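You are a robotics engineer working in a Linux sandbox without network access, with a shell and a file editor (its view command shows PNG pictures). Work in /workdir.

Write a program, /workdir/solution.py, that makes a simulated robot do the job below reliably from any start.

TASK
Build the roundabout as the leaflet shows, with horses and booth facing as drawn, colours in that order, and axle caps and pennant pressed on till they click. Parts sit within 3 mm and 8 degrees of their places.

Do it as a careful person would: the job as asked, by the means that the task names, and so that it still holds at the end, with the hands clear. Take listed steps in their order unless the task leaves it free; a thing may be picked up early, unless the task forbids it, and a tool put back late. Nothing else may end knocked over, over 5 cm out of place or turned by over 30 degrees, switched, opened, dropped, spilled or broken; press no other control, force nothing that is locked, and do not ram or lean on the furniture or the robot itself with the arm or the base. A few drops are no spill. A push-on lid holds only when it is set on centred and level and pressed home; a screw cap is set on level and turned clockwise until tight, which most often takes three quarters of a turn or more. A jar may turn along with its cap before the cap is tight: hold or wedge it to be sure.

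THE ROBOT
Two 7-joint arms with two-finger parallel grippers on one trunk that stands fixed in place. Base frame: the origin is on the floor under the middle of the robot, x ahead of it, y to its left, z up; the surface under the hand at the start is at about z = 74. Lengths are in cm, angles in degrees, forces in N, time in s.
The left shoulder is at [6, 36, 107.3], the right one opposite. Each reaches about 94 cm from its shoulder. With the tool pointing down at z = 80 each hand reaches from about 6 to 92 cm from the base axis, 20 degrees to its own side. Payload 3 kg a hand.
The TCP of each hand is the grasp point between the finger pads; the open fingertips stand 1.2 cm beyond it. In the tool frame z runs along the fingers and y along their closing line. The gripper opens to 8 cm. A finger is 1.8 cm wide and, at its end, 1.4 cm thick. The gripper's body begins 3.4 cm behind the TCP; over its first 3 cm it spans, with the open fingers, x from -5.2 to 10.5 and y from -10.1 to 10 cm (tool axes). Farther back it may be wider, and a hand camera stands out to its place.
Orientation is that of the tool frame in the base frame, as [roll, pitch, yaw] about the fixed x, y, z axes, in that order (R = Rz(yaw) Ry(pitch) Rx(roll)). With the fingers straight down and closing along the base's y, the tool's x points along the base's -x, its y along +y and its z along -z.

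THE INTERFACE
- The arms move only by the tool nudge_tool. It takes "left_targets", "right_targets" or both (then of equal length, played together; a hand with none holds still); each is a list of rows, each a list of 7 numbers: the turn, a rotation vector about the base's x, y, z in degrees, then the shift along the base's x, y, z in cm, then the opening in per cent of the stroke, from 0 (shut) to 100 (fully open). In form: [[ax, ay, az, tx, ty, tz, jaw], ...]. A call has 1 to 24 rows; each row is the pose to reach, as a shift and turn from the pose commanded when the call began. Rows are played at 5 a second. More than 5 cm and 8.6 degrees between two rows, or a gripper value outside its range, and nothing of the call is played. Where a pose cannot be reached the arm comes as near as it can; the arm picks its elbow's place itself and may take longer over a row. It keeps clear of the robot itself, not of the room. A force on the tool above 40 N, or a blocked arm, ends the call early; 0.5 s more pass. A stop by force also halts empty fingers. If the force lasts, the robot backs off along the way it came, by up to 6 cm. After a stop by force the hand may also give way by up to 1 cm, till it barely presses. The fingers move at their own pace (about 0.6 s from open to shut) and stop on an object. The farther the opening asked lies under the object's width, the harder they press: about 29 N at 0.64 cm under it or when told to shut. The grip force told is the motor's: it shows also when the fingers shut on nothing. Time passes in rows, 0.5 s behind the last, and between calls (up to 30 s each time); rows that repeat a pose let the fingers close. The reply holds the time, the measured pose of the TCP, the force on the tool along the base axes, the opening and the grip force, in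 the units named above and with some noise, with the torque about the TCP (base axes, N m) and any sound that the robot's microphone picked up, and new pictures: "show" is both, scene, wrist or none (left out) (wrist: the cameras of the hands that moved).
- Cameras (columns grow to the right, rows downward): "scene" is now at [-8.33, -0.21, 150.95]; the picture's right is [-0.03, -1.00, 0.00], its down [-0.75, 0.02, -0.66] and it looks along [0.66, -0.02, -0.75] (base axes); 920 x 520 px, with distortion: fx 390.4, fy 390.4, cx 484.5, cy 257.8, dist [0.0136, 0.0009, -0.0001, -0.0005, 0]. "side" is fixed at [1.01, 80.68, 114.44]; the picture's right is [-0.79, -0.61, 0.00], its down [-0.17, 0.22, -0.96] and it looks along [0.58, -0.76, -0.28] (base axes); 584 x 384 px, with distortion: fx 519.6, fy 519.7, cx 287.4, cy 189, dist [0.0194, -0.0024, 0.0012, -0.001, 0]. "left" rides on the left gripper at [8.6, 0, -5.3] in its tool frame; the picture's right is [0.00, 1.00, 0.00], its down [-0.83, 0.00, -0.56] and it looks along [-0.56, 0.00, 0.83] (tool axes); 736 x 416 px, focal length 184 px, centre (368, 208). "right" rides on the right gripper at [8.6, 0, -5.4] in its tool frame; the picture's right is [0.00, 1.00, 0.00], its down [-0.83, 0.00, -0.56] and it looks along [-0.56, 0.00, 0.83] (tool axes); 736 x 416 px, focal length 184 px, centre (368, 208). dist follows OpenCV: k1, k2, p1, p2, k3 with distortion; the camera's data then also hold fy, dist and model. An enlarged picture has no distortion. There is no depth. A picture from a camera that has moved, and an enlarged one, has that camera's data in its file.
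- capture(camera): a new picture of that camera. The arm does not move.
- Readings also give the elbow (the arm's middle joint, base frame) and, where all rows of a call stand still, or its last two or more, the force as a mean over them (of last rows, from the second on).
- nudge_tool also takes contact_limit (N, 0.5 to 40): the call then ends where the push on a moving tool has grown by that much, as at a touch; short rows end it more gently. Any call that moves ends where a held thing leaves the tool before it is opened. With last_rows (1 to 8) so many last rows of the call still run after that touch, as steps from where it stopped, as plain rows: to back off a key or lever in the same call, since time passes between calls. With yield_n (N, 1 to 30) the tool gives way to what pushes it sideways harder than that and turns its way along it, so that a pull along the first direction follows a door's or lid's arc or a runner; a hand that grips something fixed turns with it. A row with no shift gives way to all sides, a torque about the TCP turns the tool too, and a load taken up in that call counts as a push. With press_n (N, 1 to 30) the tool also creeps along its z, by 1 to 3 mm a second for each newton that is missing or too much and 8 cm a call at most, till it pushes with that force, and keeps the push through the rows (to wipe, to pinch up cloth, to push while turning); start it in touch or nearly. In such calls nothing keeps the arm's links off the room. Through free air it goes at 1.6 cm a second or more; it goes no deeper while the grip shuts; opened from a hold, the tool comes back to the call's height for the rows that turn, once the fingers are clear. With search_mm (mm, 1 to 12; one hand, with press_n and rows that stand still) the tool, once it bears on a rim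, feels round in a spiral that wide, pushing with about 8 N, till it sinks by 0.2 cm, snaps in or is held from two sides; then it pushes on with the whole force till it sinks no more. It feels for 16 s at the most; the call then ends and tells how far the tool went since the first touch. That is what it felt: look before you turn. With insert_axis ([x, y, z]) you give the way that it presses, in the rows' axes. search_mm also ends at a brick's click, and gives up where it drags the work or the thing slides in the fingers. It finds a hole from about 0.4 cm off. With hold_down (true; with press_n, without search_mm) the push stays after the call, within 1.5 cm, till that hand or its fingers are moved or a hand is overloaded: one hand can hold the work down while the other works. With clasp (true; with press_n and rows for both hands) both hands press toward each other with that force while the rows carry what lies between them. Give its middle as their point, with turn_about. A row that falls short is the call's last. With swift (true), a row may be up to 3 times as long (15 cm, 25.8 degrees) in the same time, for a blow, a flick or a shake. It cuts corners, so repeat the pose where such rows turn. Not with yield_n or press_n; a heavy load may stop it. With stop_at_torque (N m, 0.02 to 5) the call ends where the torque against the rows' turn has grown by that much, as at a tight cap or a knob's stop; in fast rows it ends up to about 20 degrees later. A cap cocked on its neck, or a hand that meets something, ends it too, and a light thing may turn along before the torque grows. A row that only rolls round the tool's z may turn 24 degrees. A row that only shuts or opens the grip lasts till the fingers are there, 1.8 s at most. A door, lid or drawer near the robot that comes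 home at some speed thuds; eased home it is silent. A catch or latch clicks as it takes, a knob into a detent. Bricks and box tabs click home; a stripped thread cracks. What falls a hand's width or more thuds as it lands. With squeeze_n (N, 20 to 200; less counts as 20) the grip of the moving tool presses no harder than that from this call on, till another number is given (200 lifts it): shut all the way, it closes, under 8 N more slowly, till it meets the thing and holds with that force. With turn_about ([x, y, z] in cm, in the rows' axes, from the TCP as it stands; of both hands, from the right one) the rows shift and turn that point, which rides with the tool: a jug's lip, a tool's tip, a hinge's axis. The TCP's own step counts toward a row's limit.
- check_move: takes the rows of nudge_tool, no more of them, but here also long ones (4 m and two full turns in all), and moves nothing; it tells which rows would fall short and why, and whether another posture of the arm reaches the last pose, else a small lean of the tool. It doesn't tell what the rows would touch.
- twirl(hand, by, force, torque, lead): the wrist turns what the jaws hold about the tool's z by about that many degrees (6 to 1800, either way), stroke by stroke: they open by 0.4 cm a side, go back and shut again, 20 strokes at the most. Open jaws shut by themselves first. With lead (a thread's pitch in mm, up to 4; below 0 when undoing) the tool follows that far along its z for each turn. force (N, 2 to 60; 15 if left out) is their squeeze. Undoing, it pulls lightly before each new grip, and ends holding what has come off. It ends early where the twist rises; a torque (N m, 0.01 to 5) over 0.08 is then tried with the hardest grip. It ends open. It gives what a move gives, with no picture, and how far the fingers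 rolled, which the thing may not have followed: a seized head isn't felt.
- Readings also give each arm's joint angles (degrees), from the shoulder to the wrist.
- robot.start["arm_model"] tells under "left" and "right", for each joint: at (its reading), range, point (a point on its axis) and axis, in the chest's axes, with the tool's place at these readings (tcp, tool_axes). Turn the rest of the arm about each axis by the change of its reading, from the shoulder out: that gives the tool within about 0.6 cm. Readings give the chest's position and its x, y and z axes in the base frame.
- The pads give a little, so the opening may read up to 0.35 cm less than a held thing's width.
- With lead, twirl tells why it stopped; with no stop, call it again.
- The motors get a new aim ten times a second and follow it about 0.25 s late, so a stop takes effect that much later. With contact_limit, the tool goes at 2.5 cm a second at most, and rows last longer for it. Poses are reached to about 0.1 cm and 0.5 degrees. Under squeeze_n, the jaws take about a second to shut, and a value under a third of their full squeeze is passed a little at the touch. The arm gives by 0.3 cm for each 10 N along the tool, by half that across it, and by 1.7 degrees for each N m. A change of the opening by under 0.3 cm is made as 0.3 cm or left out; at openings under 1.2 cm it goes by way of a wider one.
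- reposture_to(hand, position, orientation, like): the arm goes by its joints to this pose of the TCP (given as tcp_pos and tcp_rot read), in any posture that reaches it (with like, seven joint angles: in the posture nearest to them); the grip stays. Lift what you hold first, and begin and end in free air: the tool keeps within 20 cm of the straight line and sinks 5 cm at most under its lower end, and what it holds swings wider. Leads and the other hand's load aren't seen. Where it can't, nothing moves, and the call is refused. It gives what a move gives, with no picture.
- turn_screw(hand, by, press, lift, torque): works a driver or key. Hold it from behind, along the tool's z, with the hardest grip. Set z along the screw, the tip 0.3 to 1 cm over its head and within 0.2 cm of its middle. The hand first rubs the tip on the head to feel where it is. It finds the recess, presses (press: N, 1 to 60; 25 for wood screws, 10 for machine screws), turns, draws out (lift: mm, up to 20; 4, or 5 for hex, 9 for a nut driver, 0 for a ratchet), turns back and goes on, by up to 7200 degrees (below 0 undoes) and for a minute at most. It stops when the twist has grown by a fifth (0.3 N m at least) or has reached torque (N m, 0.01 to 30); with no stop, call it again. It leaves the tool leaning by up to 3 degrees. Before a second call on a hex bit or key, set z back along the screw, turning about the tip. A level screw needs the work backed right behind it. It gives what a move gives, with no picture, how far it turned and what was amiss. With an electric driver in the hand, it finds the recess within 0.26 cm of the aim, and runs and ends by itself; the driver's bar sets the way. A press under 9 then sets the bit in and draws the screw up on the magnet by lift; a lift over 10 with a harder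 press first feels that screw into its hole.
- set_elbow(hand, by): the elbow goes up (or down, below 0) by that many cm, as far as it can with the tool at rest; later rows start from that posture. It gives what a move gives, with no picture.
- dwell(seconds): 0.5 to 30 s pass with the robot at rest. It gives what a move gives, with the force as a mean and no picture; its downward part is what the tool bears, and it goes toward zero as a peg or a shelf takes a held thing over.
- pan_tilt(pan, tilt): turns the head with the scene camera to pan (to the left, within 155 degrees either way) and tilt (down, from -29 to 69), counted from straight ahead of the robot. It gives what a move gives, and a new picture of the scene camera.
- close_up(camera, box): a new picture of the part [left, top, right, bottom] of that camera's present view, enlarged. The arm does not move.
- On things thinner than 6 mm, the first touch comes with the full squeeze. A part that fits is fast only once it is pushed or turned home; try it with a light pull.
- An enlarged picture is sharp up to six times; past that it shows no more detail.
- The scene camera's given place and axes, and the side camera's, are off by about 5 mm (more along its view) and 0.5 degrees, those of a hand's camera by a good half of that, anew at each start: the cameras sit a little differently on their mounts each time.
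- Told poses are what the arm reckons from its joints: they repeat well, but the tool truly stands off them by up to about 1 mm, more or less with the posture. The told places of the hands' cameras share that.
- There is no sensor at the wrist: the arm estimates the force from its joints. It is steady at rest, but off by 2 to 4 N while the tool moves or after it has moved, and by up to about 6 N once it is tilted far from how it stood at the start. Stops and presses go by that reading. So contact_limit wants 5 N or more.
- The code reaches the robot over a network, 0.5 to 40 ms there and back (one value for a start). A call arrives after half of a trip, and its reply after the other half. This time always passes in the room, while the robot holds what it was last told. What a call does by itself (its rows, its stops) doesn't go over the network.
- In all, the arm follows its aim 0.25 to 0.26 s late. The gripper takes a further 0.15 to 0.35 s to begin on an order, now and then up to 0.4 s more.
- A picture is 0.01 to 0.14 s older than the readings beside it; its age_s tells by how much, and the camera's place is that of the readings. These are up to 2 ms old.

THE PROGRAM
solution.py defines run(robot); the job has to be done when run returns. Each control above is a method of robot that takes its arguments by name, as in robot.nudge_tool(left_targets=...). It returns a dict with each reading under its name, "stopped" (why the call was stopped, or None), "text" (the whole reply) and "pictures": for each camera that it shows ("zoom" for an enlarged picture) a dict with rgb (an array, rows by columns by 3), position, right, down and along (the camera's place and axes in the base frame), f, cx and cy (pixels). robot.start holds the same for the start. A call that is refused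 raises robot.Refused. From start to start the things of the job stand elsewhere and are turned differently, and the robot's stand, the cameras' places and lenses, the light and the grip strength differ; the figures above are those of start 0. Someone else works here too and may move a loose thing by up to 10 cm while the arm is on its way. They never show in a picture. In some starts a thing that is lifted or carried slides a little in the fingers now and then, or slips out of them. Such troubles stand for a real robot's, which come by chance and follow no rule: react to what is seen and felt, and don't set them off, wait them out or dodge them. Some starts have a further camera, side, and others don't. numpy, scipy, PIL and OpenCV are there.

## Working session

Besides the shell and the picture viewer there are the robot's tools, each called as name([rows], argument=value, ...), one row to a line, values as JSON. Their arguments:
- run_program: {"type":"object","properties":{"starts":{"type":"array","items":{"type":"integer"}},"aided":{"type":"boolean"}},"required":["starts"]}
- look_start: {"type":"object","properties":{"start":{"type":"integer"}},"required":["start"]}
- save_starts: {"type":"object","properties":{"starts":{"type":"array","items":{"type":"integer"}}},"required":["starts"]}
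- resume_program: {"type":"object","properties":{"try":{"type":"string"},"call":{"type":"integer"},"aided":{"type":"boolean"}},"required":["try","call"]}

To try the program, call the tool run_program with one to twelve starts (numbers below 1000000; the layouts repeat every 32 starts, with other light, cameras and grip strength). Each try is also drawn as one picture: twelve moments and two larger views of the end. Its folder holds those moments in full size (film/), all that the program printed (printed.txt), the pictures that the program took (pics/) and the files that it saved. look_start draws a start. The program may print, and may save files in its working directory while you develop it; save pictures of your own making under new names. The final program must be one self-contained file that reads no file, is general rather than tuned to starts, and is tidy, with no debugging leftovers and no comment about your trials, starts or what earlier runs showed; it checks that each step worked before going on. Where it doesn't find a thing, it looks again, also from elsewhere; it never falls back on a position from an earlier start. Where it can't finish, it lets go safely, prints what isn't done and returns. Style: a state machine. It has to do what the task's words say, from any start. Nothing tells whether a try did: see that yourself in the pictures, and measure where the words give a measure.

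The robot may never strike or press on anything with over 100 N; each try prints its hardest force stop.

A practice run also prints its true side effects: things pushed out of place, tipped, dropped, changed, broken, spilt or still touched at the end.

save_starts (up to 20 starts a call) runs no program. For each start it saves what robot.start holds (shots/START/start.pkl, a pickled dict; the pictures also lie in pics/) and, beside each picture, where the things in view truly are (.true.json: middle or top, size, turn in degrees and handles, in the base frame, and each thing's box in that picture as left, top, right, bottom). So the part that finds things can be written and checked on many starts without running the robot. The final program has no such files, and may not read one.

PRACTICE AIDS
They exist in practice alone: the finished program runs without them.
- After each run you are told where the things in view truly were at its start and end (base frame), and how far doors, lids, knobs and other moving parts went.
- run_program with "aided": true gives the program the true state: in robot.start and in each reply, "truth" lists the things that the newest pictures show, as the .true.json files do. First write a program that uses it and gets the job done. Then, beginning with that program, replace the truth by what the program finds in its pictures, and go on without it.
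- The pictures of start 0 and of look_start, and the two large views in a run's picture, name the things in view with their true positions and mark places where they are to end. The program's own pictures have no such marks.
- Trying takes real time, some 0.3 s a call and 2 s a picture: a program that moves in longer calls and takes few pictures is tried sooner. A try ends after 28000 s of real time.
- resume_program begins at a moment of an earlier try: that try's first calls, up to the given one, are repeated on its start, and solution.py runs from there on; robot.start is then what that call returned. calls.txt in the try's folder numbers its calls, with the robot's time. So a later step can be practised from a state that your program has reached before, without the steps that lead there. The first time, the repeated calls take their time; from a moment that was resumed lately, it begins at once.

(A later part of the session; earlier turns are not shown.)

View /workdir/dev/s1.png

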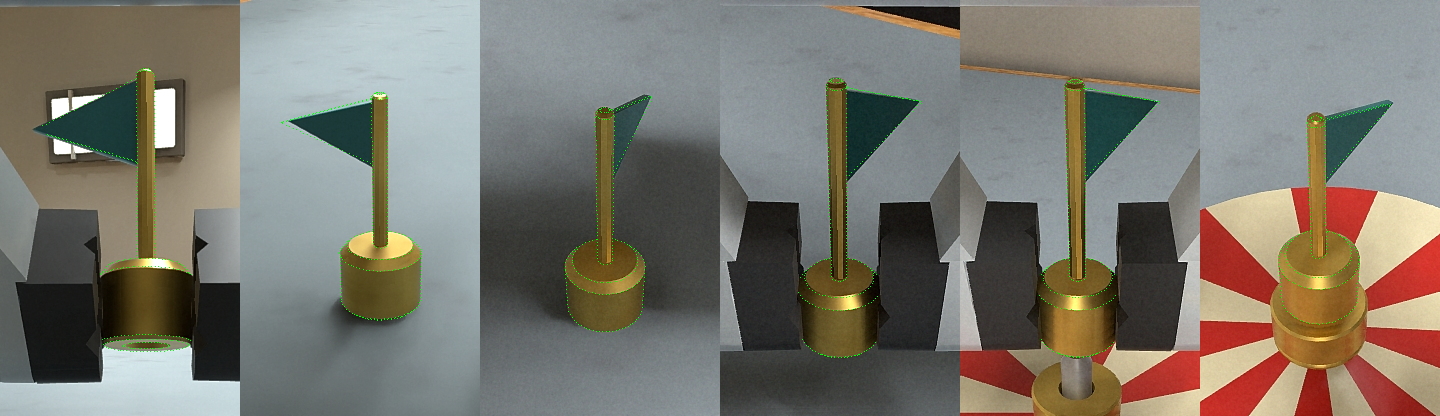

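```bash
cd /workdir/dev; wc -l src/*; cat build.sh; cat src/a_geometry.py src/b_parts.py
```

```text
   224 src/a_geometry.py
   224 src/b_parts.py
   267 src/c_fit.py
    23 src/d_scene.py
   267 src/e_find.py
   182 src/f_arm.py
    88 src/g_relief.py
   311 src/h_plan.py
   550 src/j_job.py
  2136 total
#!/bin/bash
# usage: build.sh [extra files...]
cd /workdir/dev; cat src/[a-x]_*.py "$@" > ../solution.py
import collections
import copy
import functools
import itertools
from dataclasses import dataclass, replace
from enum import Enum, auto
from typing import NamedTuple

import cv2
import numpy as np
from scipy.ndimage import grey_dilation
from scipy.optimize import least_squares
from scipy.spatial.transform import Rotation

X, Y, Z = np.eye(3)


# ---------------------------------------------------------------------------------------------
# Poses (4 x 4 matrices; cm and degrees)
# ---------------------------------------------------------------------------------------------

def pose(rotation, position):
    matrix = np.eye(4)
    matrix[:3, :3], matrix[:3, 3] = rotation, position
    return matrix


def shift(x=0.0, y=0.0, z=0.0):
    return pose(np.eye(3), (x, y, z))


def turn(axis, degrees=1.0):
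    return pose(cv2.Rodrigues(np.radians(np.asarray(axis, float) * degrees))[0], (0, 0, 0))


def inverse(matrix):
    return pose(matrix[:3, :3].T, -matrix[:3, :3].T @ matrix[:3, 3])


def carry(matrix, points):
    return np.asarray(points) @ matrix[:3, :3].T + matrix[:3, 3]


def nudged(matrix, step):
    """The pose shifted by step[:3] and turned about its own origin by step[3:], in outer axes."""
    return pose(turn(step[3:])[:3, :3] @ matrix[:3, :3], matrix[:3, 3] + step[:3])


def difference(start, end):
    """The step that nudges the one pose into the other."""
    spin = Rotation.from_matrix(end[:3, :3] @ start[:3, :3].T).as_rotvec(degrees=True)
    return np.concatenate([end[:3, 3] - start[:3, 3], spin])


def distance(start, end):
    """How far apart two poses are, ten degrees counting as a centimetre."""
    return length(difference(start, end) * (1, 1, 1, 0.1, 0.1, 0.1))


def raised(matrix, rise):
    return shift(z=rise) @ matrix


def spun(matrix, degrees, about):
    """The pose turned about the vertical through a point."""
    return shift(*about) @ turn(Z, degrees) @ shift(*np.negative(about)) @ matrix


def length(vector):
    return np.linalg.norm(vector, axis=-1)


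def unit(vector):
    return vector / np.maximum(length(vector), 1e-12)[..., None]


def heading(vector):
    return np.degrees(np.arctan2(vector[1], vector[0]))


def wrapped(degrees, period=360.0):
    return (degrees + period / 2) % period - period / 2


def tilt(matrix):
    """The angle between a pose's z axis and the vertical."""
    return np.degrees(np.arccos(np.clip(matrix[2, 2], -1, 1)))


# ---------------------------------------------------------------------------------------------
# Meshes
# ---------------------------------------------------------------------------------------------

RED, TEAL, GOLD, PURPLE, CREAM, GREY = range(6)


def lathe(profile, colours, at=(0.0, 0.0), sides=24):
    """A solid turned from a closed (radius, height) profile that runs outward along its foot.

    There is one colour for all, or one for each stretch of the profile; a tuple gives stripes."""
    angles = np.arange(sides) * 2 * np.pi / sides
    vertices = [(at[0] + max(r, 1e-3) * np.cos(a), at[1] + max(r, 1e-3) * np.sin(a), z)
                for r, z in profile for a in angles]
    faces = []
    for low in range(len(profile)):
        high = (low + 1) % len(profile)
        colour = colours[low] if isinstance(colours, list) else colours
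        stripes = colour if isinstance(colour, tuple) else (colour,)
        for side in range(sides):
            following = (side + 1) % sides
            corners = [low * sides + side, low * sides + following,
                       high * sides + following, high * sides + side]
            faces.append((corners, stripes[side * len(stripes) // sides]))
    return np.array(vertices), faces


def prism(outline, low, high, colour, frame=np.eye(4)):
    """A solid drawn out along the frame's z from an anticlockwise outline."""
    count = len(outline)
    vertices = carry(frame, [(x, y, z) for z in (low, high) for x, y in outline])
    faces = [(list(range(count))[::-1], colour), (list(range(count, 2 * count)), colour)]
    faces += [([i, (i + 1) % count, count + (i + 1) % count, count + i], colour)
              for i in range(count)]
    return vertices, faces


def rectangle(half_x, half_y, corner=0.0, steps=1, at=(0.0, 0.0)):
    """An outline with square, cut (one step) or rounded corners."""
    angles = np.linspace(0, np.pi / 2, steps + 1) if corner else [0.0]
    return [(at[0] + sx * (half_x - corner) + corner * np.cos(a + quarter * np.pi / 2),
             at[1] + sy * (half_y - corner) + corner * np.sin(a + quarter * np.pi / 2))
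            for quarter, (sx, sy) in enumerate(((1, 1), (-1, 1), (-1, -1), (1, -1)))
            for a in angles]


def circle(radius, at=(0.0, 0.0), sides=12):
    return [(at[0] + radius * np.cos(a), at[1] + radius * np.sin(a))
            for a in np.arange(sides) * 2 * np.pi / sides]


def patch(outline, height, colour, frame=np.eye(4)):
    """A flat mark, such as the mouth of a hole, that faces along the frame's z."""
    return (carry(frame, [(x, y, height + 0.002) for x, y in outline]),
            [(list(range(len(outline))), colour)])


def triangulate(points, normal):
    """Index triples that fill a flat polygon, by clipping its ears."""
    left, triangles = list(range(len(points))), []
    while len(left) > 4 or (len(left) == 4 and len(points) > 4):
        for k in range(len(left)):
            ear = [left[k - 1], left[k], left[(k + 1) % len(left)]]
            corners = points[ear]
            inward = np.cross(normal, np.roll(corners, -1, axis=0) - corners)
            others = points[[i for i in left if i not in ear]]
            inside = (((others[:, None] - corners) * inward).sum(-1) > 0).all(1)
            if (corners[2] - corners[0]) @ inward[0] > 0 and not inside.any():
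                break
        triangles.append(ear)
        left.pop(k)
    return triangles + [[left[0], left[i], left[i + 1]] for i in range(1, len(left) - 1)]


class Mesh:
    """Coloured triangles, and the edges between them that can show in a picture."""

    def __init__(self, *solids):
        triangles, colours, edges = [], [], []
        for vertices, faces in solids:
            sides = {}
            for corners, colour in faces:
                points = vertices[corners]
                normal = unit(np.cross(points, np.roll(points, -1, axis=0)).sum(0))
                for triple in triangulate(points, normal):
                    triangles.append(points[triple])
                    colours.append(colour)
                for pair in zip(corners, corners[1:] + corners[:1]):
                    sides.setdefault(tuple(sorted(pair)), []).append((normal, colour))
            for (a, b), meeting in sides.items():
                (first, colour), (second, other) = meeting[0], meeting[-1]
                sharp = len(meeting) == 1 or colour != other or first @ second < 0.8
                edges.append(np.concatenate([vertices[a], vertices[b], first, second, [sharp]]))
        triangles, edges = np.array(triangles), np.array(edges)
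        areas = length(np.cross(triangles[:, 1] - triangles[:, 0], triangles[:, 2] - triangles[:, 0]))
        self.triangles, self.colours = triangles[areas > 1e-3], np.array(colours)[areas > 1e-3]
        self.starts, self.ends = edges[:, 0:3], edges[:, 3:6]
        self.normals, self.sharp = (edges[:, 6:9], edges[:, 9:12]), edges[:, 12] > 0
        self.vertices = np.unique(self.triangles.reshape(-1, 3).round(3), axis=0)
        self.middle = (self.vertices.min(0) + self.vertices.max(0)) / 2
        self.radius = length(self.vertices - self.middle).max()

    @functools.cache
    def points(self, spacing):
        """Points all over the surface, about so far apart."""
        cloud = []
        for corners in self.triangles:
            sides = length(corners - np.roll(corners, 1, axis=0))
            apex, left, right = np.roll(corners, -sides.argmin() - 1, axis=0)
            out, over = np.meshgrid(*(np.linspace(0, 1, int(side / spacing) + 2)
                                      for side in (sides.max(), sides.min())))
            cloud.append(apex + out.reshape(-1, 1) * (left - apex + over.reshape(-1, 1) * (right - left)))
        cloud = np.concatenate([self.vertices, *cloud])
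        cloud = cloud[np.argsort(-length(cloud - self.middle), kind="stable")]
        return cloud[np.unique(np.floor(cloud / spacing), axis=0, return_index=True)[1]]


def cast(triangles, rays):
    """Along each ray from the origin: how many ray lengths to the first triangle, and which."""
    a, b, c = triangles.transpose(1, 0, 2)
    normals = np.cross(b - a, c - a)
    offsets = (normals * a).sum(1)
    facing = np.flatnonzero(offsets < 0)
    depth, which = np.full(len(rays), np.inf), np.full(len(rays), -1)
    a, b, c = a[facing], b[facing], c[facing]
    single = rays.astype(np.float32)
    inside = np.ones((len(rays), len(facing)), bool)
    for first, second in ((a, b), (b, c), (c, a)):
        inside &= single @ np.cross(first, second).astype(np.float32).T <= 0
    ray, face = np.nonzero(inside)
    face = facing[face]
    reach = offsets[face] / np.minimum((normals[face] * rays[ray]).sum(1), -1e-12)
    order = np.argsort(-reach)
    depth[ray[order]], which[ray[order]] = reach[order], face[order]
    return depth, which


# ---------------------------------------------------------------------------------------------
# The kit. A part's origin is the middle of its foot. The base's origin is the foot of the mast,
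# with x to the right and y to the back as the leaflet draws it.
# ---------------------------------------------------------------------------------------------

TABLE_HEIGHT = 74.0
PLATE_HEIGHT, MAST_HEIGHT, AXLE_HEIGHT, PIN_HEIGHT = 2.0, 13.0, 2.8, 0.9
IDLER_AXLE, CRANK_AXLE, BOOTH_PLACE = (5.5, 0.0), (8.6, 0.0), (8.3, 4.4)
HOLE_PITCH, DECK_FLOOR, HORSE_RING = 1.27, 0.2, 4.6
FRONT = turn(X, 90)


def polar(radius, degrees):
    return radius * np.cos(np.radians(degrees)), radius * np.sin(np.radians(degrees))


def hub(radius, bore, low, high, colour=GOLD, at=(0.0, 0.0)):
    return lathe([(bore, low), (radius, low), (radius, high - 0.045), (radius - 0.045, high),
                  (bore, high)], colour, at)


def pin(radius, low, high, at, colour=GREY):
    return lathe([(0, low), (radius, low), (radius, high - 0.17), (radius / 2, high), (0, high)],
                 colour, at, 12)


def base_mesh():
    outline = rectangle(8.69, 6.0, 0.5, 3, at=(1.7, 0.0))
    holes = [(1.7 + HOLE_PITCH * i, HOLE_PITCH * j) for i in range(-6, 7) for j in range(-4, 5)
             if j or i not in (-2, -1, 3, 5, 6)]
    return Mesh(prism(outline, -PLATE_HEIGHT, -0.004, GREY), patch(outline, -0.004, PURPLE),
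                *(patch(circle(0.21, at, 10), 0, GREY) for at in holes),
                pin(0.3, 0, MAST_HEIGHT, (0, 0)),
                *(hub(0.49, 0.2, 0, 0.78, at=at) for at in (IDLER_AXLE, CRANK_AXLE)),
                *(pin(0.2, 0.78, AXLE_HEIGHT, at) for at in (IDLER_AXLE, CRANK_AXLE)),
                *(pin(0.2, 0, PIN_HEIGHT, np.add(BOOTH_PLACE, (x, 0))) for x in (-0.8, 0.8)))


def gear_mesh(radius, hub_radius, bore, height, holes, hole_radius, hole_ring):
    disc = lathe([(hub_radius, 0), (radius, 0), (radius, 0.24), (hub_radius, 0.24)], GOLD, sides=36)
    return Mesh(disc, hub(hub_radius, bore, 0, height),
                *(patch(circle(hole_radius, polar(hole_ring, 360 * k / holes), 16), 0.24, GREY)
                  for k in range(holes)))


def deck_mesh():
    floor = lathe([(1.1, 0), (6.2, 0), (6.2, DECK_FLOOR), (5.89, DECK_FLOOR), (1.1, DECK_FLOOR)],
                  [PURPLE, PURPLE, PURPLE, CREAM, CREAM], sides=60)
    pins = [carry(turn(Z, 60 * k), (x, -HORSE_RING, 0))[:2] for k in range(6) for x in (-0.9, 0.9)]
    return Mesh(floor, hub(1.1, 0.35, 0, 2.0), *(pin(0.15, DECK_FLOOR, PIN_HEIGHT, at) for at in pins),
                *(patch(circle(0.22, polar(2.54, 30 * k), 10), DECK_FLOOR, GREY) for k in range(12)))


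def horse_mesh(colour):
    body = [(-1.5, 1.18), (-1.34, 1.22), (-0.83, 1.94), (0.61, 1.94), (1.11, 1.62), (0.98, 1.31),
            (1.23, 1.21), (1.4, 1.72), (1.02, 2.08), (1.1, 2.92), (1.52, 2.74), (1.7, 2.87),
            (1.15, 3.54), (1.05, 3.87), (0.9, 3.52), (0.3, 2.82), (-0.75, 2.76), (-1.25, 2.65),
            (-1.61, 2.77), (-1.7, 1.96), (-1.36, 2.52), (-1.13, 2.01)]
    saddle = rectangle(0.385, 0.35, 0.1, at=(-0.205, 2.57))
    return Mesh(prism(rectangle(1.51, 0.705, 0.3), 0, 0.77, CREAM),
                *(patch(circle(0.185, (x, 0)), 0.77, GREY) for x in (-0.9, 0.9)),
                prism(circle(0.187), 0.77, 1.94, GOLD), prism(body, -0.5, 0.5, colour, FRONT),
                prism(saddle, -0.53, 0.53, GOLD, FRONT))


def booth_mesh():
    return Mesh(prism(rectangle(1.4, 1.0, 0.1), 0, 3.2, CREAM),
                prism([(-1.5, 3.2), (1.5, 3.2), (0, 4.28)], -1.1, 1.1, RED, FRONT),
                patch(rectangle(0.95, 0.54, 0.25, 2, at=(0, 2.17)), 1.0, GREY, FRONT),
                patch(rectangle(1.0, 0.44, at=(0, 0.86)), 1.0, RED, FRONT))


def crank_mesh():
    wheel = [(0.25, 0.875), (1.754, 0.875), (1.8, 0.921), (1.8, 1.024), (1.754, 1.07), (0.25, 1.07)]
    handle = [(0, 1.07), (0.345, 1.07), (0.345, 2.86), (0.25, 2.97), (0, 2.97)]
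    return Mesh(lathe(wheel, RED, sides=32), lathe(handle, GREY, (1.35, 0), 16),
                lathe([(0.25, 0), (1.265, 0), (1.265, 0.875), (0.25, 0.875)], GREY))


def drum_mesh(colour):
    return Mesh(lathe([(0.33, 0), (1.2, 0), (1.2, 2.19), (0.33, 2.19)], (colour, CREAM) * 6))


def canopy_mesh():
    return Mesh(lathe([(0.9, 0), (5.71, 0), (5.71, 0.57), (0.9, 1.8)], (RED, CREAM) * 8, sides=48),
                hub(0.9, 0.34, 1.6, 2.65))


def cap_mesh():
    return Mesh(lathe([(0, 0.85), (0.24, 0.85), (0.24, 0), (0.605, 0), (0.65, 0.045), (0.65, 0.945),
                       (0.5, 1.1), (0, 1.1)], TEAL))


def pennant_mesh():
    knob = [(0, 0.83), (0.35, 0.83), (0.35, 0), (0.65, 0), (0.7, 0.05), (0.7, 0.96), (0.57, 1.1), (0, 1.1)]
    return Mesh(lathe(knob, GOLD), lathe([(0, 1.1), (0.13, 1.1), (0.13, 3.66), (0.07, 3.72), (0, 3.72)], GOLD, sides=12),
                prism([(0.12, 2.55), (1.7, 3.11), (0.12, 3.63)], -0.02, 0.02, TEAL, FRONT))


class Pinch(NamedTuple):
    """Where the fingers can hold a part."""
    point: tuple
    width: float
    closing: tuple = None   # None where it is round: then any direction across its axis will do
    cost: float = 0.0
    skew: float = 0.0       # by so many degrees the shutting fingers turn it on the table


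@dataclass(eq=False)
class Kind:
    """A kind of part: its looks, the ways it can be held and the ways it can lie."""
    name: str
    mesh: Mesh
    colour: int             # the colour that it is first looked for by
    patch_size: tuple       # between what widths (cm) a square of that patch's area lies
    period: float           # the turn after which it looks the same; 0 for any turn
    pinches: list
    downs: tuple = ()       # its own directions, other than its foot, that can point down at rest
    stands: float = 16.0    # the tilt from which it settles when it is let go

    def rests(self):
        """Its poses on a level top: upright first."""
        rests = [np.eye(4)]
        for down in self.downs:
            lying = pose(Rotation.align_vectors([-Z], [unit(np.array(down, float))])[0].as_matrix(), (0, 0, 0))
            rests.append(shift(z=-carry(lying, self.mesh.vertices)[:, 2].min()) @ lying)
        return rests


def askew(pinch, *angles):
    """A pinch on flat faces, and the same with the fingers coming down askew by each angle."""
    return [pinch] + [pinch._replace(cost=pinch.cost + angle / 6, skew=sign * angle)
                      for angle in angles for sign in (-1, 1)]


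def horse_kind(name, colour):
    pinches = [*askew(Pinch((-0.1, 0, 2.4), 1.05, Y), 18, 32), Pinch((0, 0, 2.6), 3.35, X, 5.0),
               *askew(Pinch((-0.6, 0, 1.46), 2.92, Z, 6.0), 20)]
    return Kind(name, horse_mesh(colour), colour, (0.8, 3.2), 360, pinches,
                ((0, 1, 0.07), (0, -1, 0.07), (1, 0, -0.07), (-1, 0, -0.1), (-0.38, 0, 0.92)), 20.0)


def drum_kind(name, colour):
    return Kind(name, drum_mesh(colour), colour, (0.7, 3.0), 60,
                [Pinch((0, 0, 1.45), 2.4), *askew(Pinch((0, 0, 1.1), 2.2, Z, 4.0), 20)], (X,), 25.0)


BASE = base_mesh()
BOOTH = Kind("pay booth", booth_mesh(), RED, (1.0, 4.0), 360,
             [*askew(Pinch((0, 0, 1.85), 2.0, Y), 15), *askew(Pinch((0, 0, 1.85), 2.8, X), 15),
              Pinch((0, 0, 2.14), 4.28, Z, 6.0)],
             ((0, 1, -0.03), (0, -1, -0.03), (1, 0, -0.03), (-1, 0, -0.03), (0.58, 0, 0.81), (-0.58, 0, 0.81)))
COLLAR = Kind("thrust collar", Mesh(hub(0.9, 0.35, 0, 0.8, GREY)), GREY, (0.2, 1.8), 0,
              [Pinch((0, 0, 0.55), 1.8), *askew(Pinch((0, 0, 0.4), 0.8, Z, 4.0), 20)], (X,), 40.0)
GEAR = Kind("large gear", gear_mesh(3.54, 0.9, 0.35, 2.4, 6, 0.715, 2.165), GOLD, (3.5, 7.0), 60,
            [Pinch((0, 0, 1.7), 1.8), Pinch((0, 0, 0.12), 7.08, cost=4.0)], (Z, (0.63, 0, 0.78)), 68.0)
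IDLER = Kind("idler gear", gear_mesh(1.82, 0.65, 0.24, 1.1, 4, 0.373, 1.14), GOLD, (1.6, 4.2), 90,
             [Pinch((0, 0, 0.8), 1.3), Pinch((0, 0, 0.12), 3.64, cost=4.0)], (Z, (0.57, 0, 0.82)), 68.0)
CRANK = Kind("crank wheel", crank_mesh(), RED, (1.6, 4.0), 360, [Pinch((0, 0, 0.97), 3.6)],
             ((-0.55, 0, 0.83), (0.6, 0.74, 0.31), (0.6, -0.74, 0.31)), 45.0)
CAP = Kind("axle cap", cap_mesh(), TEAL, (0.7, 2.0), 0,
           [Pinch((0, 0, 0.6), 1.3), Pinch((0, 0, 0.35), 1.3, cost=1.0), *askew(Pinch((0, 0, 0.55), 1.1, Z, 4.0), 20)],
           (X, Z), 25.0)
DECK = Kind("deck", deck_mesh(), GOLD, (1.5, 3.5), 60, [Pinch((0, 0, 1.4), 2.2)])
RED_HORSE = horse_kind("red horse", RED)
TEAL_HORSE = horse_kind("teal horse", TEAL)
YELLOW_HORSE = horse_kind("yellow horse", GOLD)
PURPLE_DRUM = drum_kind("purple drum", PURPLE)
RED_DRUM = drum_kind("red drum", RED)
CANOPY = Kind("canopy", canopy_mesh(), GOLD, (0.9, 2.6), 45, [Pinch((0, 0, 2.35), 1.8)])
PENNANT = Kind("pennant", pennant_mesh(), GOLD, (0.8, 2.2), 360,
               [Pinch((0, 0, 0.55), 1.4), Pinch((0, 0, 1.86), 3.72, Z, 4.0)],
               ((0.36, 0.93, 0), (0.36, -0.93, 0)), 22.0)


@dataclass(eq=False)
class Seat:
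    """A part's place in the base's frame."""
    kind: Kind
    pose: np.ndarray
    entry: float            # the height of the tip of the pin that it goes on
    fall: float = 0.15      # how far it may slide down after it is let go
    pressed: bool = False
    on_deck: bool = False

    @property
    def on_mast(self):
        return self.entry == MAST_HEIGHT

    @property
    def on_two_pins(self):
        return self.on_deck or self.kind is BOOTH


DECK_HEIGHT = 3.2


def mast_seat(kind, height):
    return Seat(kind, shift(z=height), MAST_HEIGHT, fall=3.0)


def horse_seat(kind, slot):
    where = turn(Z, 60 * slot) @ shift(0, -HORSE_RING, DECK_HEIGHT + DECK_FLOOR)
    return Seat(kind, where, DECK_HEIGHT + PIN_HEIGHT, on_deck=True)


# The leaflet's steps, in their order. The slots count anticlockwise from the front of the deck.
SEATS = [
    Seat(BOOTH, shift(*BOOTH_PLACE), PIN_HEIGHT), mast_seat(COLLAR, 0.0),
    mast_seat(GEAR, 0.8), Seat(IDLER, shift(*IDLER_AXLE, 0.8), AXLE_HEIGHT, fall=0.5),
    Seat(CRANK, shift(*CRANK_AXLE, 0.8), AXLE_HEIGHT, fall=0.5),
    *(Seat(CAP, shift(*axle, 1.92), AXLE_HEIGHT, fall=0.0, pressed=True) for axle in (IDLER_AXLE, CRANK_AXLE)),
    mast_seat(DECK, DECK_HEIGHT),
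    horse_seat(RED_HORSE, 3), horse_seat(RED_HORSE, 0),
    horse_seat(YELLOW_HORSE, 2), horse_seat(YELLOW_HORSE, 5),
    horse_seat(TEAL_HORSE, 4), horse_seat(TEAL_HORSE, 1),
    mast_seat(PURPLE_DRUM, 5.2), mast_seat(RED_DRUM, 7.4),
    mast_seat(CANOPY, 9.6),
    Seat(PENNANT, shift(z=12.25), MAST_HEIGHT, fall=0.0, pressed=True),
]
DECK_SEAT = next(seat for seat in SEATS if seat.kind is DECK)
```

```bash
cd /workdir/dev; cat src/c_fit.py src/d_scene.py
```

```text
# ---------------------------------------------------------------------------------------------
# Pictures, and fitting meshes to their edges
# ---------------------------------------------------------------------------------------------

def told_camera(picture):
    axes = np.column_stack([picture["right"], picture["down"], picture["along"]])
    return pose(Rotation.from_matrix(axes).as_matrix(), picture["position"])


# Each colour is a stretch, and a width round it, in the plane of log(red / green) and
# log(blue / green) that has the table's hue at zero.
HUES = {RED: ((0.5, -0.07), (1.6, -0.16), 0.14), TEAL: ((-0.26, -0.01), (-1.0, -0.03), 0.11),
        GOLD: ((0.18, -0.52), (0.3, -1.4), 0.15), PURPLE: ((0.17, 0.15), (0.36, 0.42), 0.09),
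        CREAM: ((0.09, -0.16), (0.11, -0.24), 0.09), GREY: ((0.0, 0.0), (0.04, -0.03), 0.08)}
DIRECTIONS = 8
EDGE_SLOPE = 0.04
EDGE_TRUST = 0.1


class View:
    """A picture with the pose of its camera and the table's hue as that camera sees it."""

    def __init__(self, picture, camera, table_hue=None, tool=None):
        self.rgb, self.camera, self.table_hue, self.tool = picture["rgb"], camera, table_hue, tool
        self.focal, self.centre = picture["f"], np.array([picture["cx"], picture["cy"]]) - 0.5
        self.size = np.array(self.rgb.shape[1::-1])
        self.screens, self.smaller = [], {}

    def shades(self):
        return np.log(cv2.GaussianBlur(self.rgb.astype(np.float32), (0, 0), 0.8) + 16)

    def hues(self):
        return self.shades[..., ::2] - self.shades[..., 1:2]

    def commonest_hue(self, but=()):
        """The hue that most of the picture has, outside some meshes at their poses."""
        hues = self.hues[::3, ::3][silhouette(self, but)[::3, ::3] == 0]
        hue = np.median(hues, axis=0)
        for width in (0.1, 0.05, 0.03, 0.03):
            hue = np.average(hues, axis=0, weights=1 / (1 + (length(hues - hue) / width) ** 4))
        return hue

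    def colours(self):
        """For each colour, how much each pixel looks like it."""
        chroma = self.hues - np.float32(self.table_hue)
        likeness = []
        for colour in range(len(HUES)):
            start, end, width = (np.float32(entry) for entry in HUES[colour])
            share = np.clip((chroma - start) @ (end - start) / length(end - start) ** 2, 0, 1)
            miss = length(chroma - start - share[..., None] * (end - start))
            likeness.append(1 / (1 + (miss / width) ** 4))
        return np.array(likeness)

    def features(self):
        """The colours, and after them how clear an edge there is across each direction."""
        gx, gy = (cv2.Sobel(self.shades, -1, *order, scale=1 / 8) for order in ((1, 0), (0, 1)))
        slopes = [length(gx * np.float32(np.cos(a)) + gy * np.float32(np.sin(a)))
                  for a in np.arange(DIRECTIONS) * np.pi / DIRECTIONS]
        edges = [cv2.GaussianBlur(np.maximum(slope - other, 0) / (slope + EDGE_SLOPE), (0, 0), 0.7)
                 for slope, other in zip(slopes, np.roll(slopes, DIRECTIONS // 2, axis=0))]
        return np.concatenate([self.colours, edges])

    def scale(self, point):
        """Pixels to the centimetre at a point."""
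        return self.focal / max(carry(inverse(self.camera), point)[2], 1.0)

    def reduced(self, factor):
        """The same view with fewer pixels."""
        divisor = int(1 / factor + 0.35)
        if divisor < 2:
            return self
        if divisor not in self.smaller:
            rgb = cv2.resize(self.rgb, None, fx=1 / divisor, fy=1 / divisor, interpolation=cv2.INTER_AREA)
            cx, cy = (self.centre + 0.5) / divisor
            self.smaller[divisor] = View(dict(rgb=rgb, f=self.focal / divisor, cx=cx, cy=cy), None, self.table_hue)
        small = self.smaller[divisor]
        small.camera, small.screens = self.camera, self.screens
        return small

    def pixels(self, local):
        return self.centre + self.focal * local[..., :2] / np.maximum(local[..., 2:], 1e-3)

    def project(self, points):
        return self.pixels(carry(inverse(self.camera), points))

    def rays(self, pixels):
        flat = (np.asarray(pixels, float) - self.centre) / self.focal
        return np.concatenate([flat, np.ones_like(flat[..., :1])], axis=-1)

    def on_level(self, pixels, height):
        """Where the rays through these pixels meet a level plane."""
        rays = self.rays(pixels) @ self.camera[:3, :3].T
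        return self.camera[:3, 3] + rays * (height - self.camera[2, 3]) / rays[..., 2:]

    def shows(self, pixels, margin=0.0):
        return ((pixels >= margin) & (pixels <= self.size - 1 - margin)).all(-1)

    def behind(self, items):
        """The same view, in which these meshes at their poses hide what lies behind them."""
        other = copy.copy(self)
        other.screens = [(mesh, inverse(self.camera) @ where) for mesh, where in items]
        return other

    def triangles(self, mesh, local):
        """The triangles of a mesh in the camera's frame, and after them those that may hide it."""
        middle, triangles = carry(local, mesh.middle), [carry(local, mesh.triangles)]
        for screen, where in self.screens:
            other = carry(where, screen.middle)
            widths = np.arcsin(np.minimum((mesh.radius / length(middle), screen.radius / length(other)), 1))
            if np.arccos(np.clip(unit(middle) @ unit(other), -1, 1)) < widths.sum():
                triangles.append(carry(where, screen.triangles))
        return np.concatenate(triangles)


def sample(image, pixels):
    pixels = pixels.astype(np.float32)
    return cv2.remap(image, pixels[..., 0], pixels[..., 1], cv2.INTER_LINEAR,
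                     borderMode=cv2.BORDER_REPLICATE)


@dataclass
class Contour:
    """Points on the visible edges of a mesh, and where the picture has an edge next to each."""
    edge: np.ndarray
    fraction: np.ndarray
    points: np.ndarray
    pixels: np.ndarray
    across: np.ndarray
    weight: np.ndarray
    offset: np.ndarray = None
    strength: np.ndarray = None


def contour(mesh, local, view, spacing=6.0):
    """The visible edges of a mesh whose pose is given in the camera's frame."""
    eye = inverse(local)[:3, 3]
    first, second = (((eye - mesh.starts) * normals).sum(1) > 0 for normals in mesh.normals)
    edges = np.flatnonzero((first != second) | (mesh.sharp & first))
    spans = view.pixels(carry(local, mesh.ends[edges])) - view.pixels(carry(local, mesh.starts[edges]))
    shares = np.minimum(length(spans) / spacing, 80)
    counts = np.where(shares > 0.15, np.ceil(shares), 0).astype(int)
    index = np.repeat(np.arange(len(edges)), counts)
    fraction = (np.arange(len(index)) - (np.cumsum(counts) - counts)[index] + 0.5) / counts[index]
    edge = edges[index]
    points = mesh.starts[edge] + (mesh.ends[edge] - mesh.starts[edge]) * fraction[:, None]
    rays = carry(local, points)
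    pixels = view.pixels(rays)
    seen = np.flatnonzero(view.shows(pixels, 3) & (rays[:, 2] > 1))
    depth, _ = cast(view.triangles(mesh, local), rays[seen])
    seen = seen[(1 - depth) * length(rays[seen]) < 0.04]
    across = unit(spans[index] @ np.array([[0.0, 1.0], [-1.0, 0.0]]))
    weight = shares[index] / counts[index]
    return Contour(edge[seen], fraction[seen], points[seen], pixels[seen], across[seen], weight[seen])


def find_edges(line, view, reach):
    """Looks across the contour, so many pixels either way, for the nearest clear edge."""
    if not len(line.points):
        line.offset = line.strength = np.zeros(0)
        return line
    steps = np.arange(-np.ceil(reach) - 3, np.ceil(reach) + 4)
    along = line.across @ np.array([[0.0, 1.0], [-1.0, 0.0]])
    track = line.pixels[:, None] + line.across[:, None] * steps[:, None]
    profile = sum(sample(view.shades, track + side * along[:, None]) for side in (-1.5, 0, 1.5)) / 3
    slope = length(profile[:, 2:] - profile[:, :-2]) / 2
    before, here, after = slope[:, :-2], slope[:, 1:-1], slope[:, 2:]
    steps = steps[2:-2]
    clear = here / (here + EDGE_SLOPE)
    merit = clear * (here >= before) * (here >= after) * np.exp(-0.5 * (steps / reach) ** 2)
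    rows, best = np.arange(len(merit)), merit.argmax(1)
    before, here, after = before[rows, best], here[rows, best], after[rows, best]
    line.offset = steps[best] + np.clip((after - before) / (2 * (2 * here - before - after) + 1e-9), -1, 1)
    line.strength = np.clip((here / EDGE_SLOPE - 0.25) * 2, 0, 1) * (merit[rows, best] > 0)
    return line


def align(tracks, spread, reaches, start=None, spacing=6.0):
    """Finds the parameters that lay meshes on the edges of their pictures.

    A track is (mesh, view, place), where place(parameters) is the mesh's pose in the view's
    camera frame. The parameters are expected within their spread of zero."""
    spread = np.asarray(spread, float)
    values = np.zeros(len(spread)) if start is None else np.array(start, float)
    free = np.flatnonzero(spread > 0)
    for reach in reaches:
        lines = [find_edges(contour(mesh, place(values), view, spacing), view, reach)
                 for mesh, view, place in tracks]

        def misses(trial):
            return np.concatenate([
                ((view.pixels(carry(place(trial), line.points)) - line.pixels) * line.across).sum(1)
                - line.offset for (_, view, place), line in zip(tracks, lines)])

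        miss = misses(values)
        probes = np.diag(spread * 1e-3)[free]
        slopes = np.column_stack([(misses(values + probe) - miss) * 1e3 for probe in probes])
        trust = np.concatenate([line.weight * line.strength for line in lines]) * EDGE_TRUST
        step = np.zeros(len(free))
        for scale in np.geomspace(reach, max(reach / 4, 0.7), 6):
            weight = trust / (1 + ((miss + slopes @ step) / scale) ** 2) ** 2
            step = np.linalg.solve((slopes.T * weight) @ slopes + np.eye(len(free)),
                                   -(slopes.T * weight) @ miss - values[free] / spread[free])
        values[free] += step * spread[free]
    return values


def support(mesh, where, view, spacing=5.0):
    """The share of a mesh's visible edges that the picture bears out."""
    line = find_edges(contour(mesh, inverse(view.camera) @ where, view, spacing), view, 2.0)
    close = np.exp(-0.5 * (line.offset / 1.3) ** 2)
    return (line.weight * line.strength * close).sum() / (line.weight.sum() + 3)


def refine(mesh, guess, views, spread, error, spacing=6.0):
    """Fits a pose that is off by some error (cm), within a spread of three shifts and turns."""
    scale = max(view.scale(guess[:3, 3]) for view in views)
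    reaches = np.geomspace(np.clip(error * scale, 3, 40), 2, 5)
    tracks = [(mesh, view, lambda step, back=inverse(view.camera): back @ nudged(guess, step))
              for view in views]
    return nudged(guess, align(tracks, spread, reaches, spacing=spacing))


def surface(mesh, local, view, count=250):
    """Pixels spread over the visible surface of a mesh, and the colours that they should have."""
    corners = view.pixels(carry(local, mesh.vertices))
    low, high = np.clip(corners.min(0), 0, view.size - 1), np.clip(corners.max(0), 0, view.size - 1)
    step = max(np.sqrt(np.prod(high - low) / count), 1.0)
    pixels = np.stack(np.meshgrid(*(np.arange(a + step / 2, b, step) for a, b in zip(low, high))), -1)
    pixels = pixels.reshape(-1, 2)
    _, which = cast(view.triangles(mesh, local), view.rays(pixels))
    own = (which >= 0) & (which < len(mesh.triangles))
    return pixels[own], mesh.colours[which[own]]


def colour_match(mesh, where, view):
    """The share of a mesh's visible surface that has the right colour in the picture."""
    pixels, colours = surface(mesh, inverse(view.camera) @ where, view)
    columns, rows = np.round(pixels).astype(int).T
    return view.colours[colours, rows, columns].sum() / (len(colours) + 2)


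def search(mesh, guess, view, reach):
    """Slides a mesh level over the picture by up to a reach (cm): the best score and its pose."""
    local = inverse(view.camera) @ guess
    line = contour(mesh, local, view, 3.0)
    pixels, colours = surface(mesh, local, view)
    directions = np.round(np.radians(heading(line.across.T)) / np.pi * DIRECTIONS).astype(int)
    channels = np.concatenate([colours, len(HUES) + directions % DIRECTIONS])
    weights = np.concatenate([np.full(len(colours), 0.4 / (len(colours) + 2)),
                              line.weight / (line.weight.sum() + 3)])
    spots = np.round(np.concatenate([pixels, line.pixels])).astype(int)
    middle = carry(guess, mesh.middle)
    span = int(np.ceil(reach * view.scale(middle)))
    scores = np.zeros((2 * span + 1, 2 * span + 1), np.float32)
    for channel, weight, (x, y) in zip(channels, weights.astype(np.float32), spots):
        left, top = max(x - span, 0), max(y - span, 0)
        window = view.features[channel, top:y + span + 1, left:x + span + 1]
        left, top = left - x + span, top - y + span
        scores[top:top + window.shape[0], left:left + window.shape[1]] += weight * window
    best = np.array(np.unravel_index(scores.argmax(), scores.shape))[::-1] - span
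    return scores.max(), shift(*(view.on_level(view.project(middle) + best, middle[2]) - middle)) @ guess


def scene_view(robot):
    """The table as the head sees it, put together from enlarged pictures."""
    wide = robot.pan_tilt(pan=0, tilt=45)["pictures"]["scene"]
    camera, zoom = told_camera(wide), 3.6
    whole = View(wide, camera)
    corners = whole.project([(x, y, TABLE_HEIGHT) for x in (24, 104) for y in (-62, 54)])
    low, high = np.maximum(corners.min(0), 0), np.minimum(corners.max(0), whole.size)
    centre = (whole.centre - low) * zoom
    size = ((high - low) * zoom).astype(int)
    rgb, tile = np.zeros((size[1], size[0], 3), np.uint8), whole.size / zoom
    counts = np.ceil((high - low + 8) / (tile - 8)).astype(int)
    for corner in itertools.product(*map(np.linspace, low - 4, high + 4 - tile, counts)):
        corner = np.clip(corner, 0, whole.size - tile)
        box = [int(round(edge)) for edge in (*corner, *(corner + tile))]
        piece = View(robot.close_up(camera="scene", box=box)["pictures"]["zoom"], camera)
        ratio = whole.focal * zoom / piece.focal
        warp = np.column_stack([ratio * np.eye(2), centre - ratio * piece.centre])
        cv2.warpAffine(piece.rgb, warp, tuple(size), rgb, cv2.INTER_CUBIC, cv2.BORDER_TRANSPARENT)
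    view = View(dict(rgb=rgb, f=whole.focal * zoom, cx=centre[0] + 0.5, cy=centre[1] + 0.5), camera)
    view.table_hue = view.commonest_hue()
    return view
```

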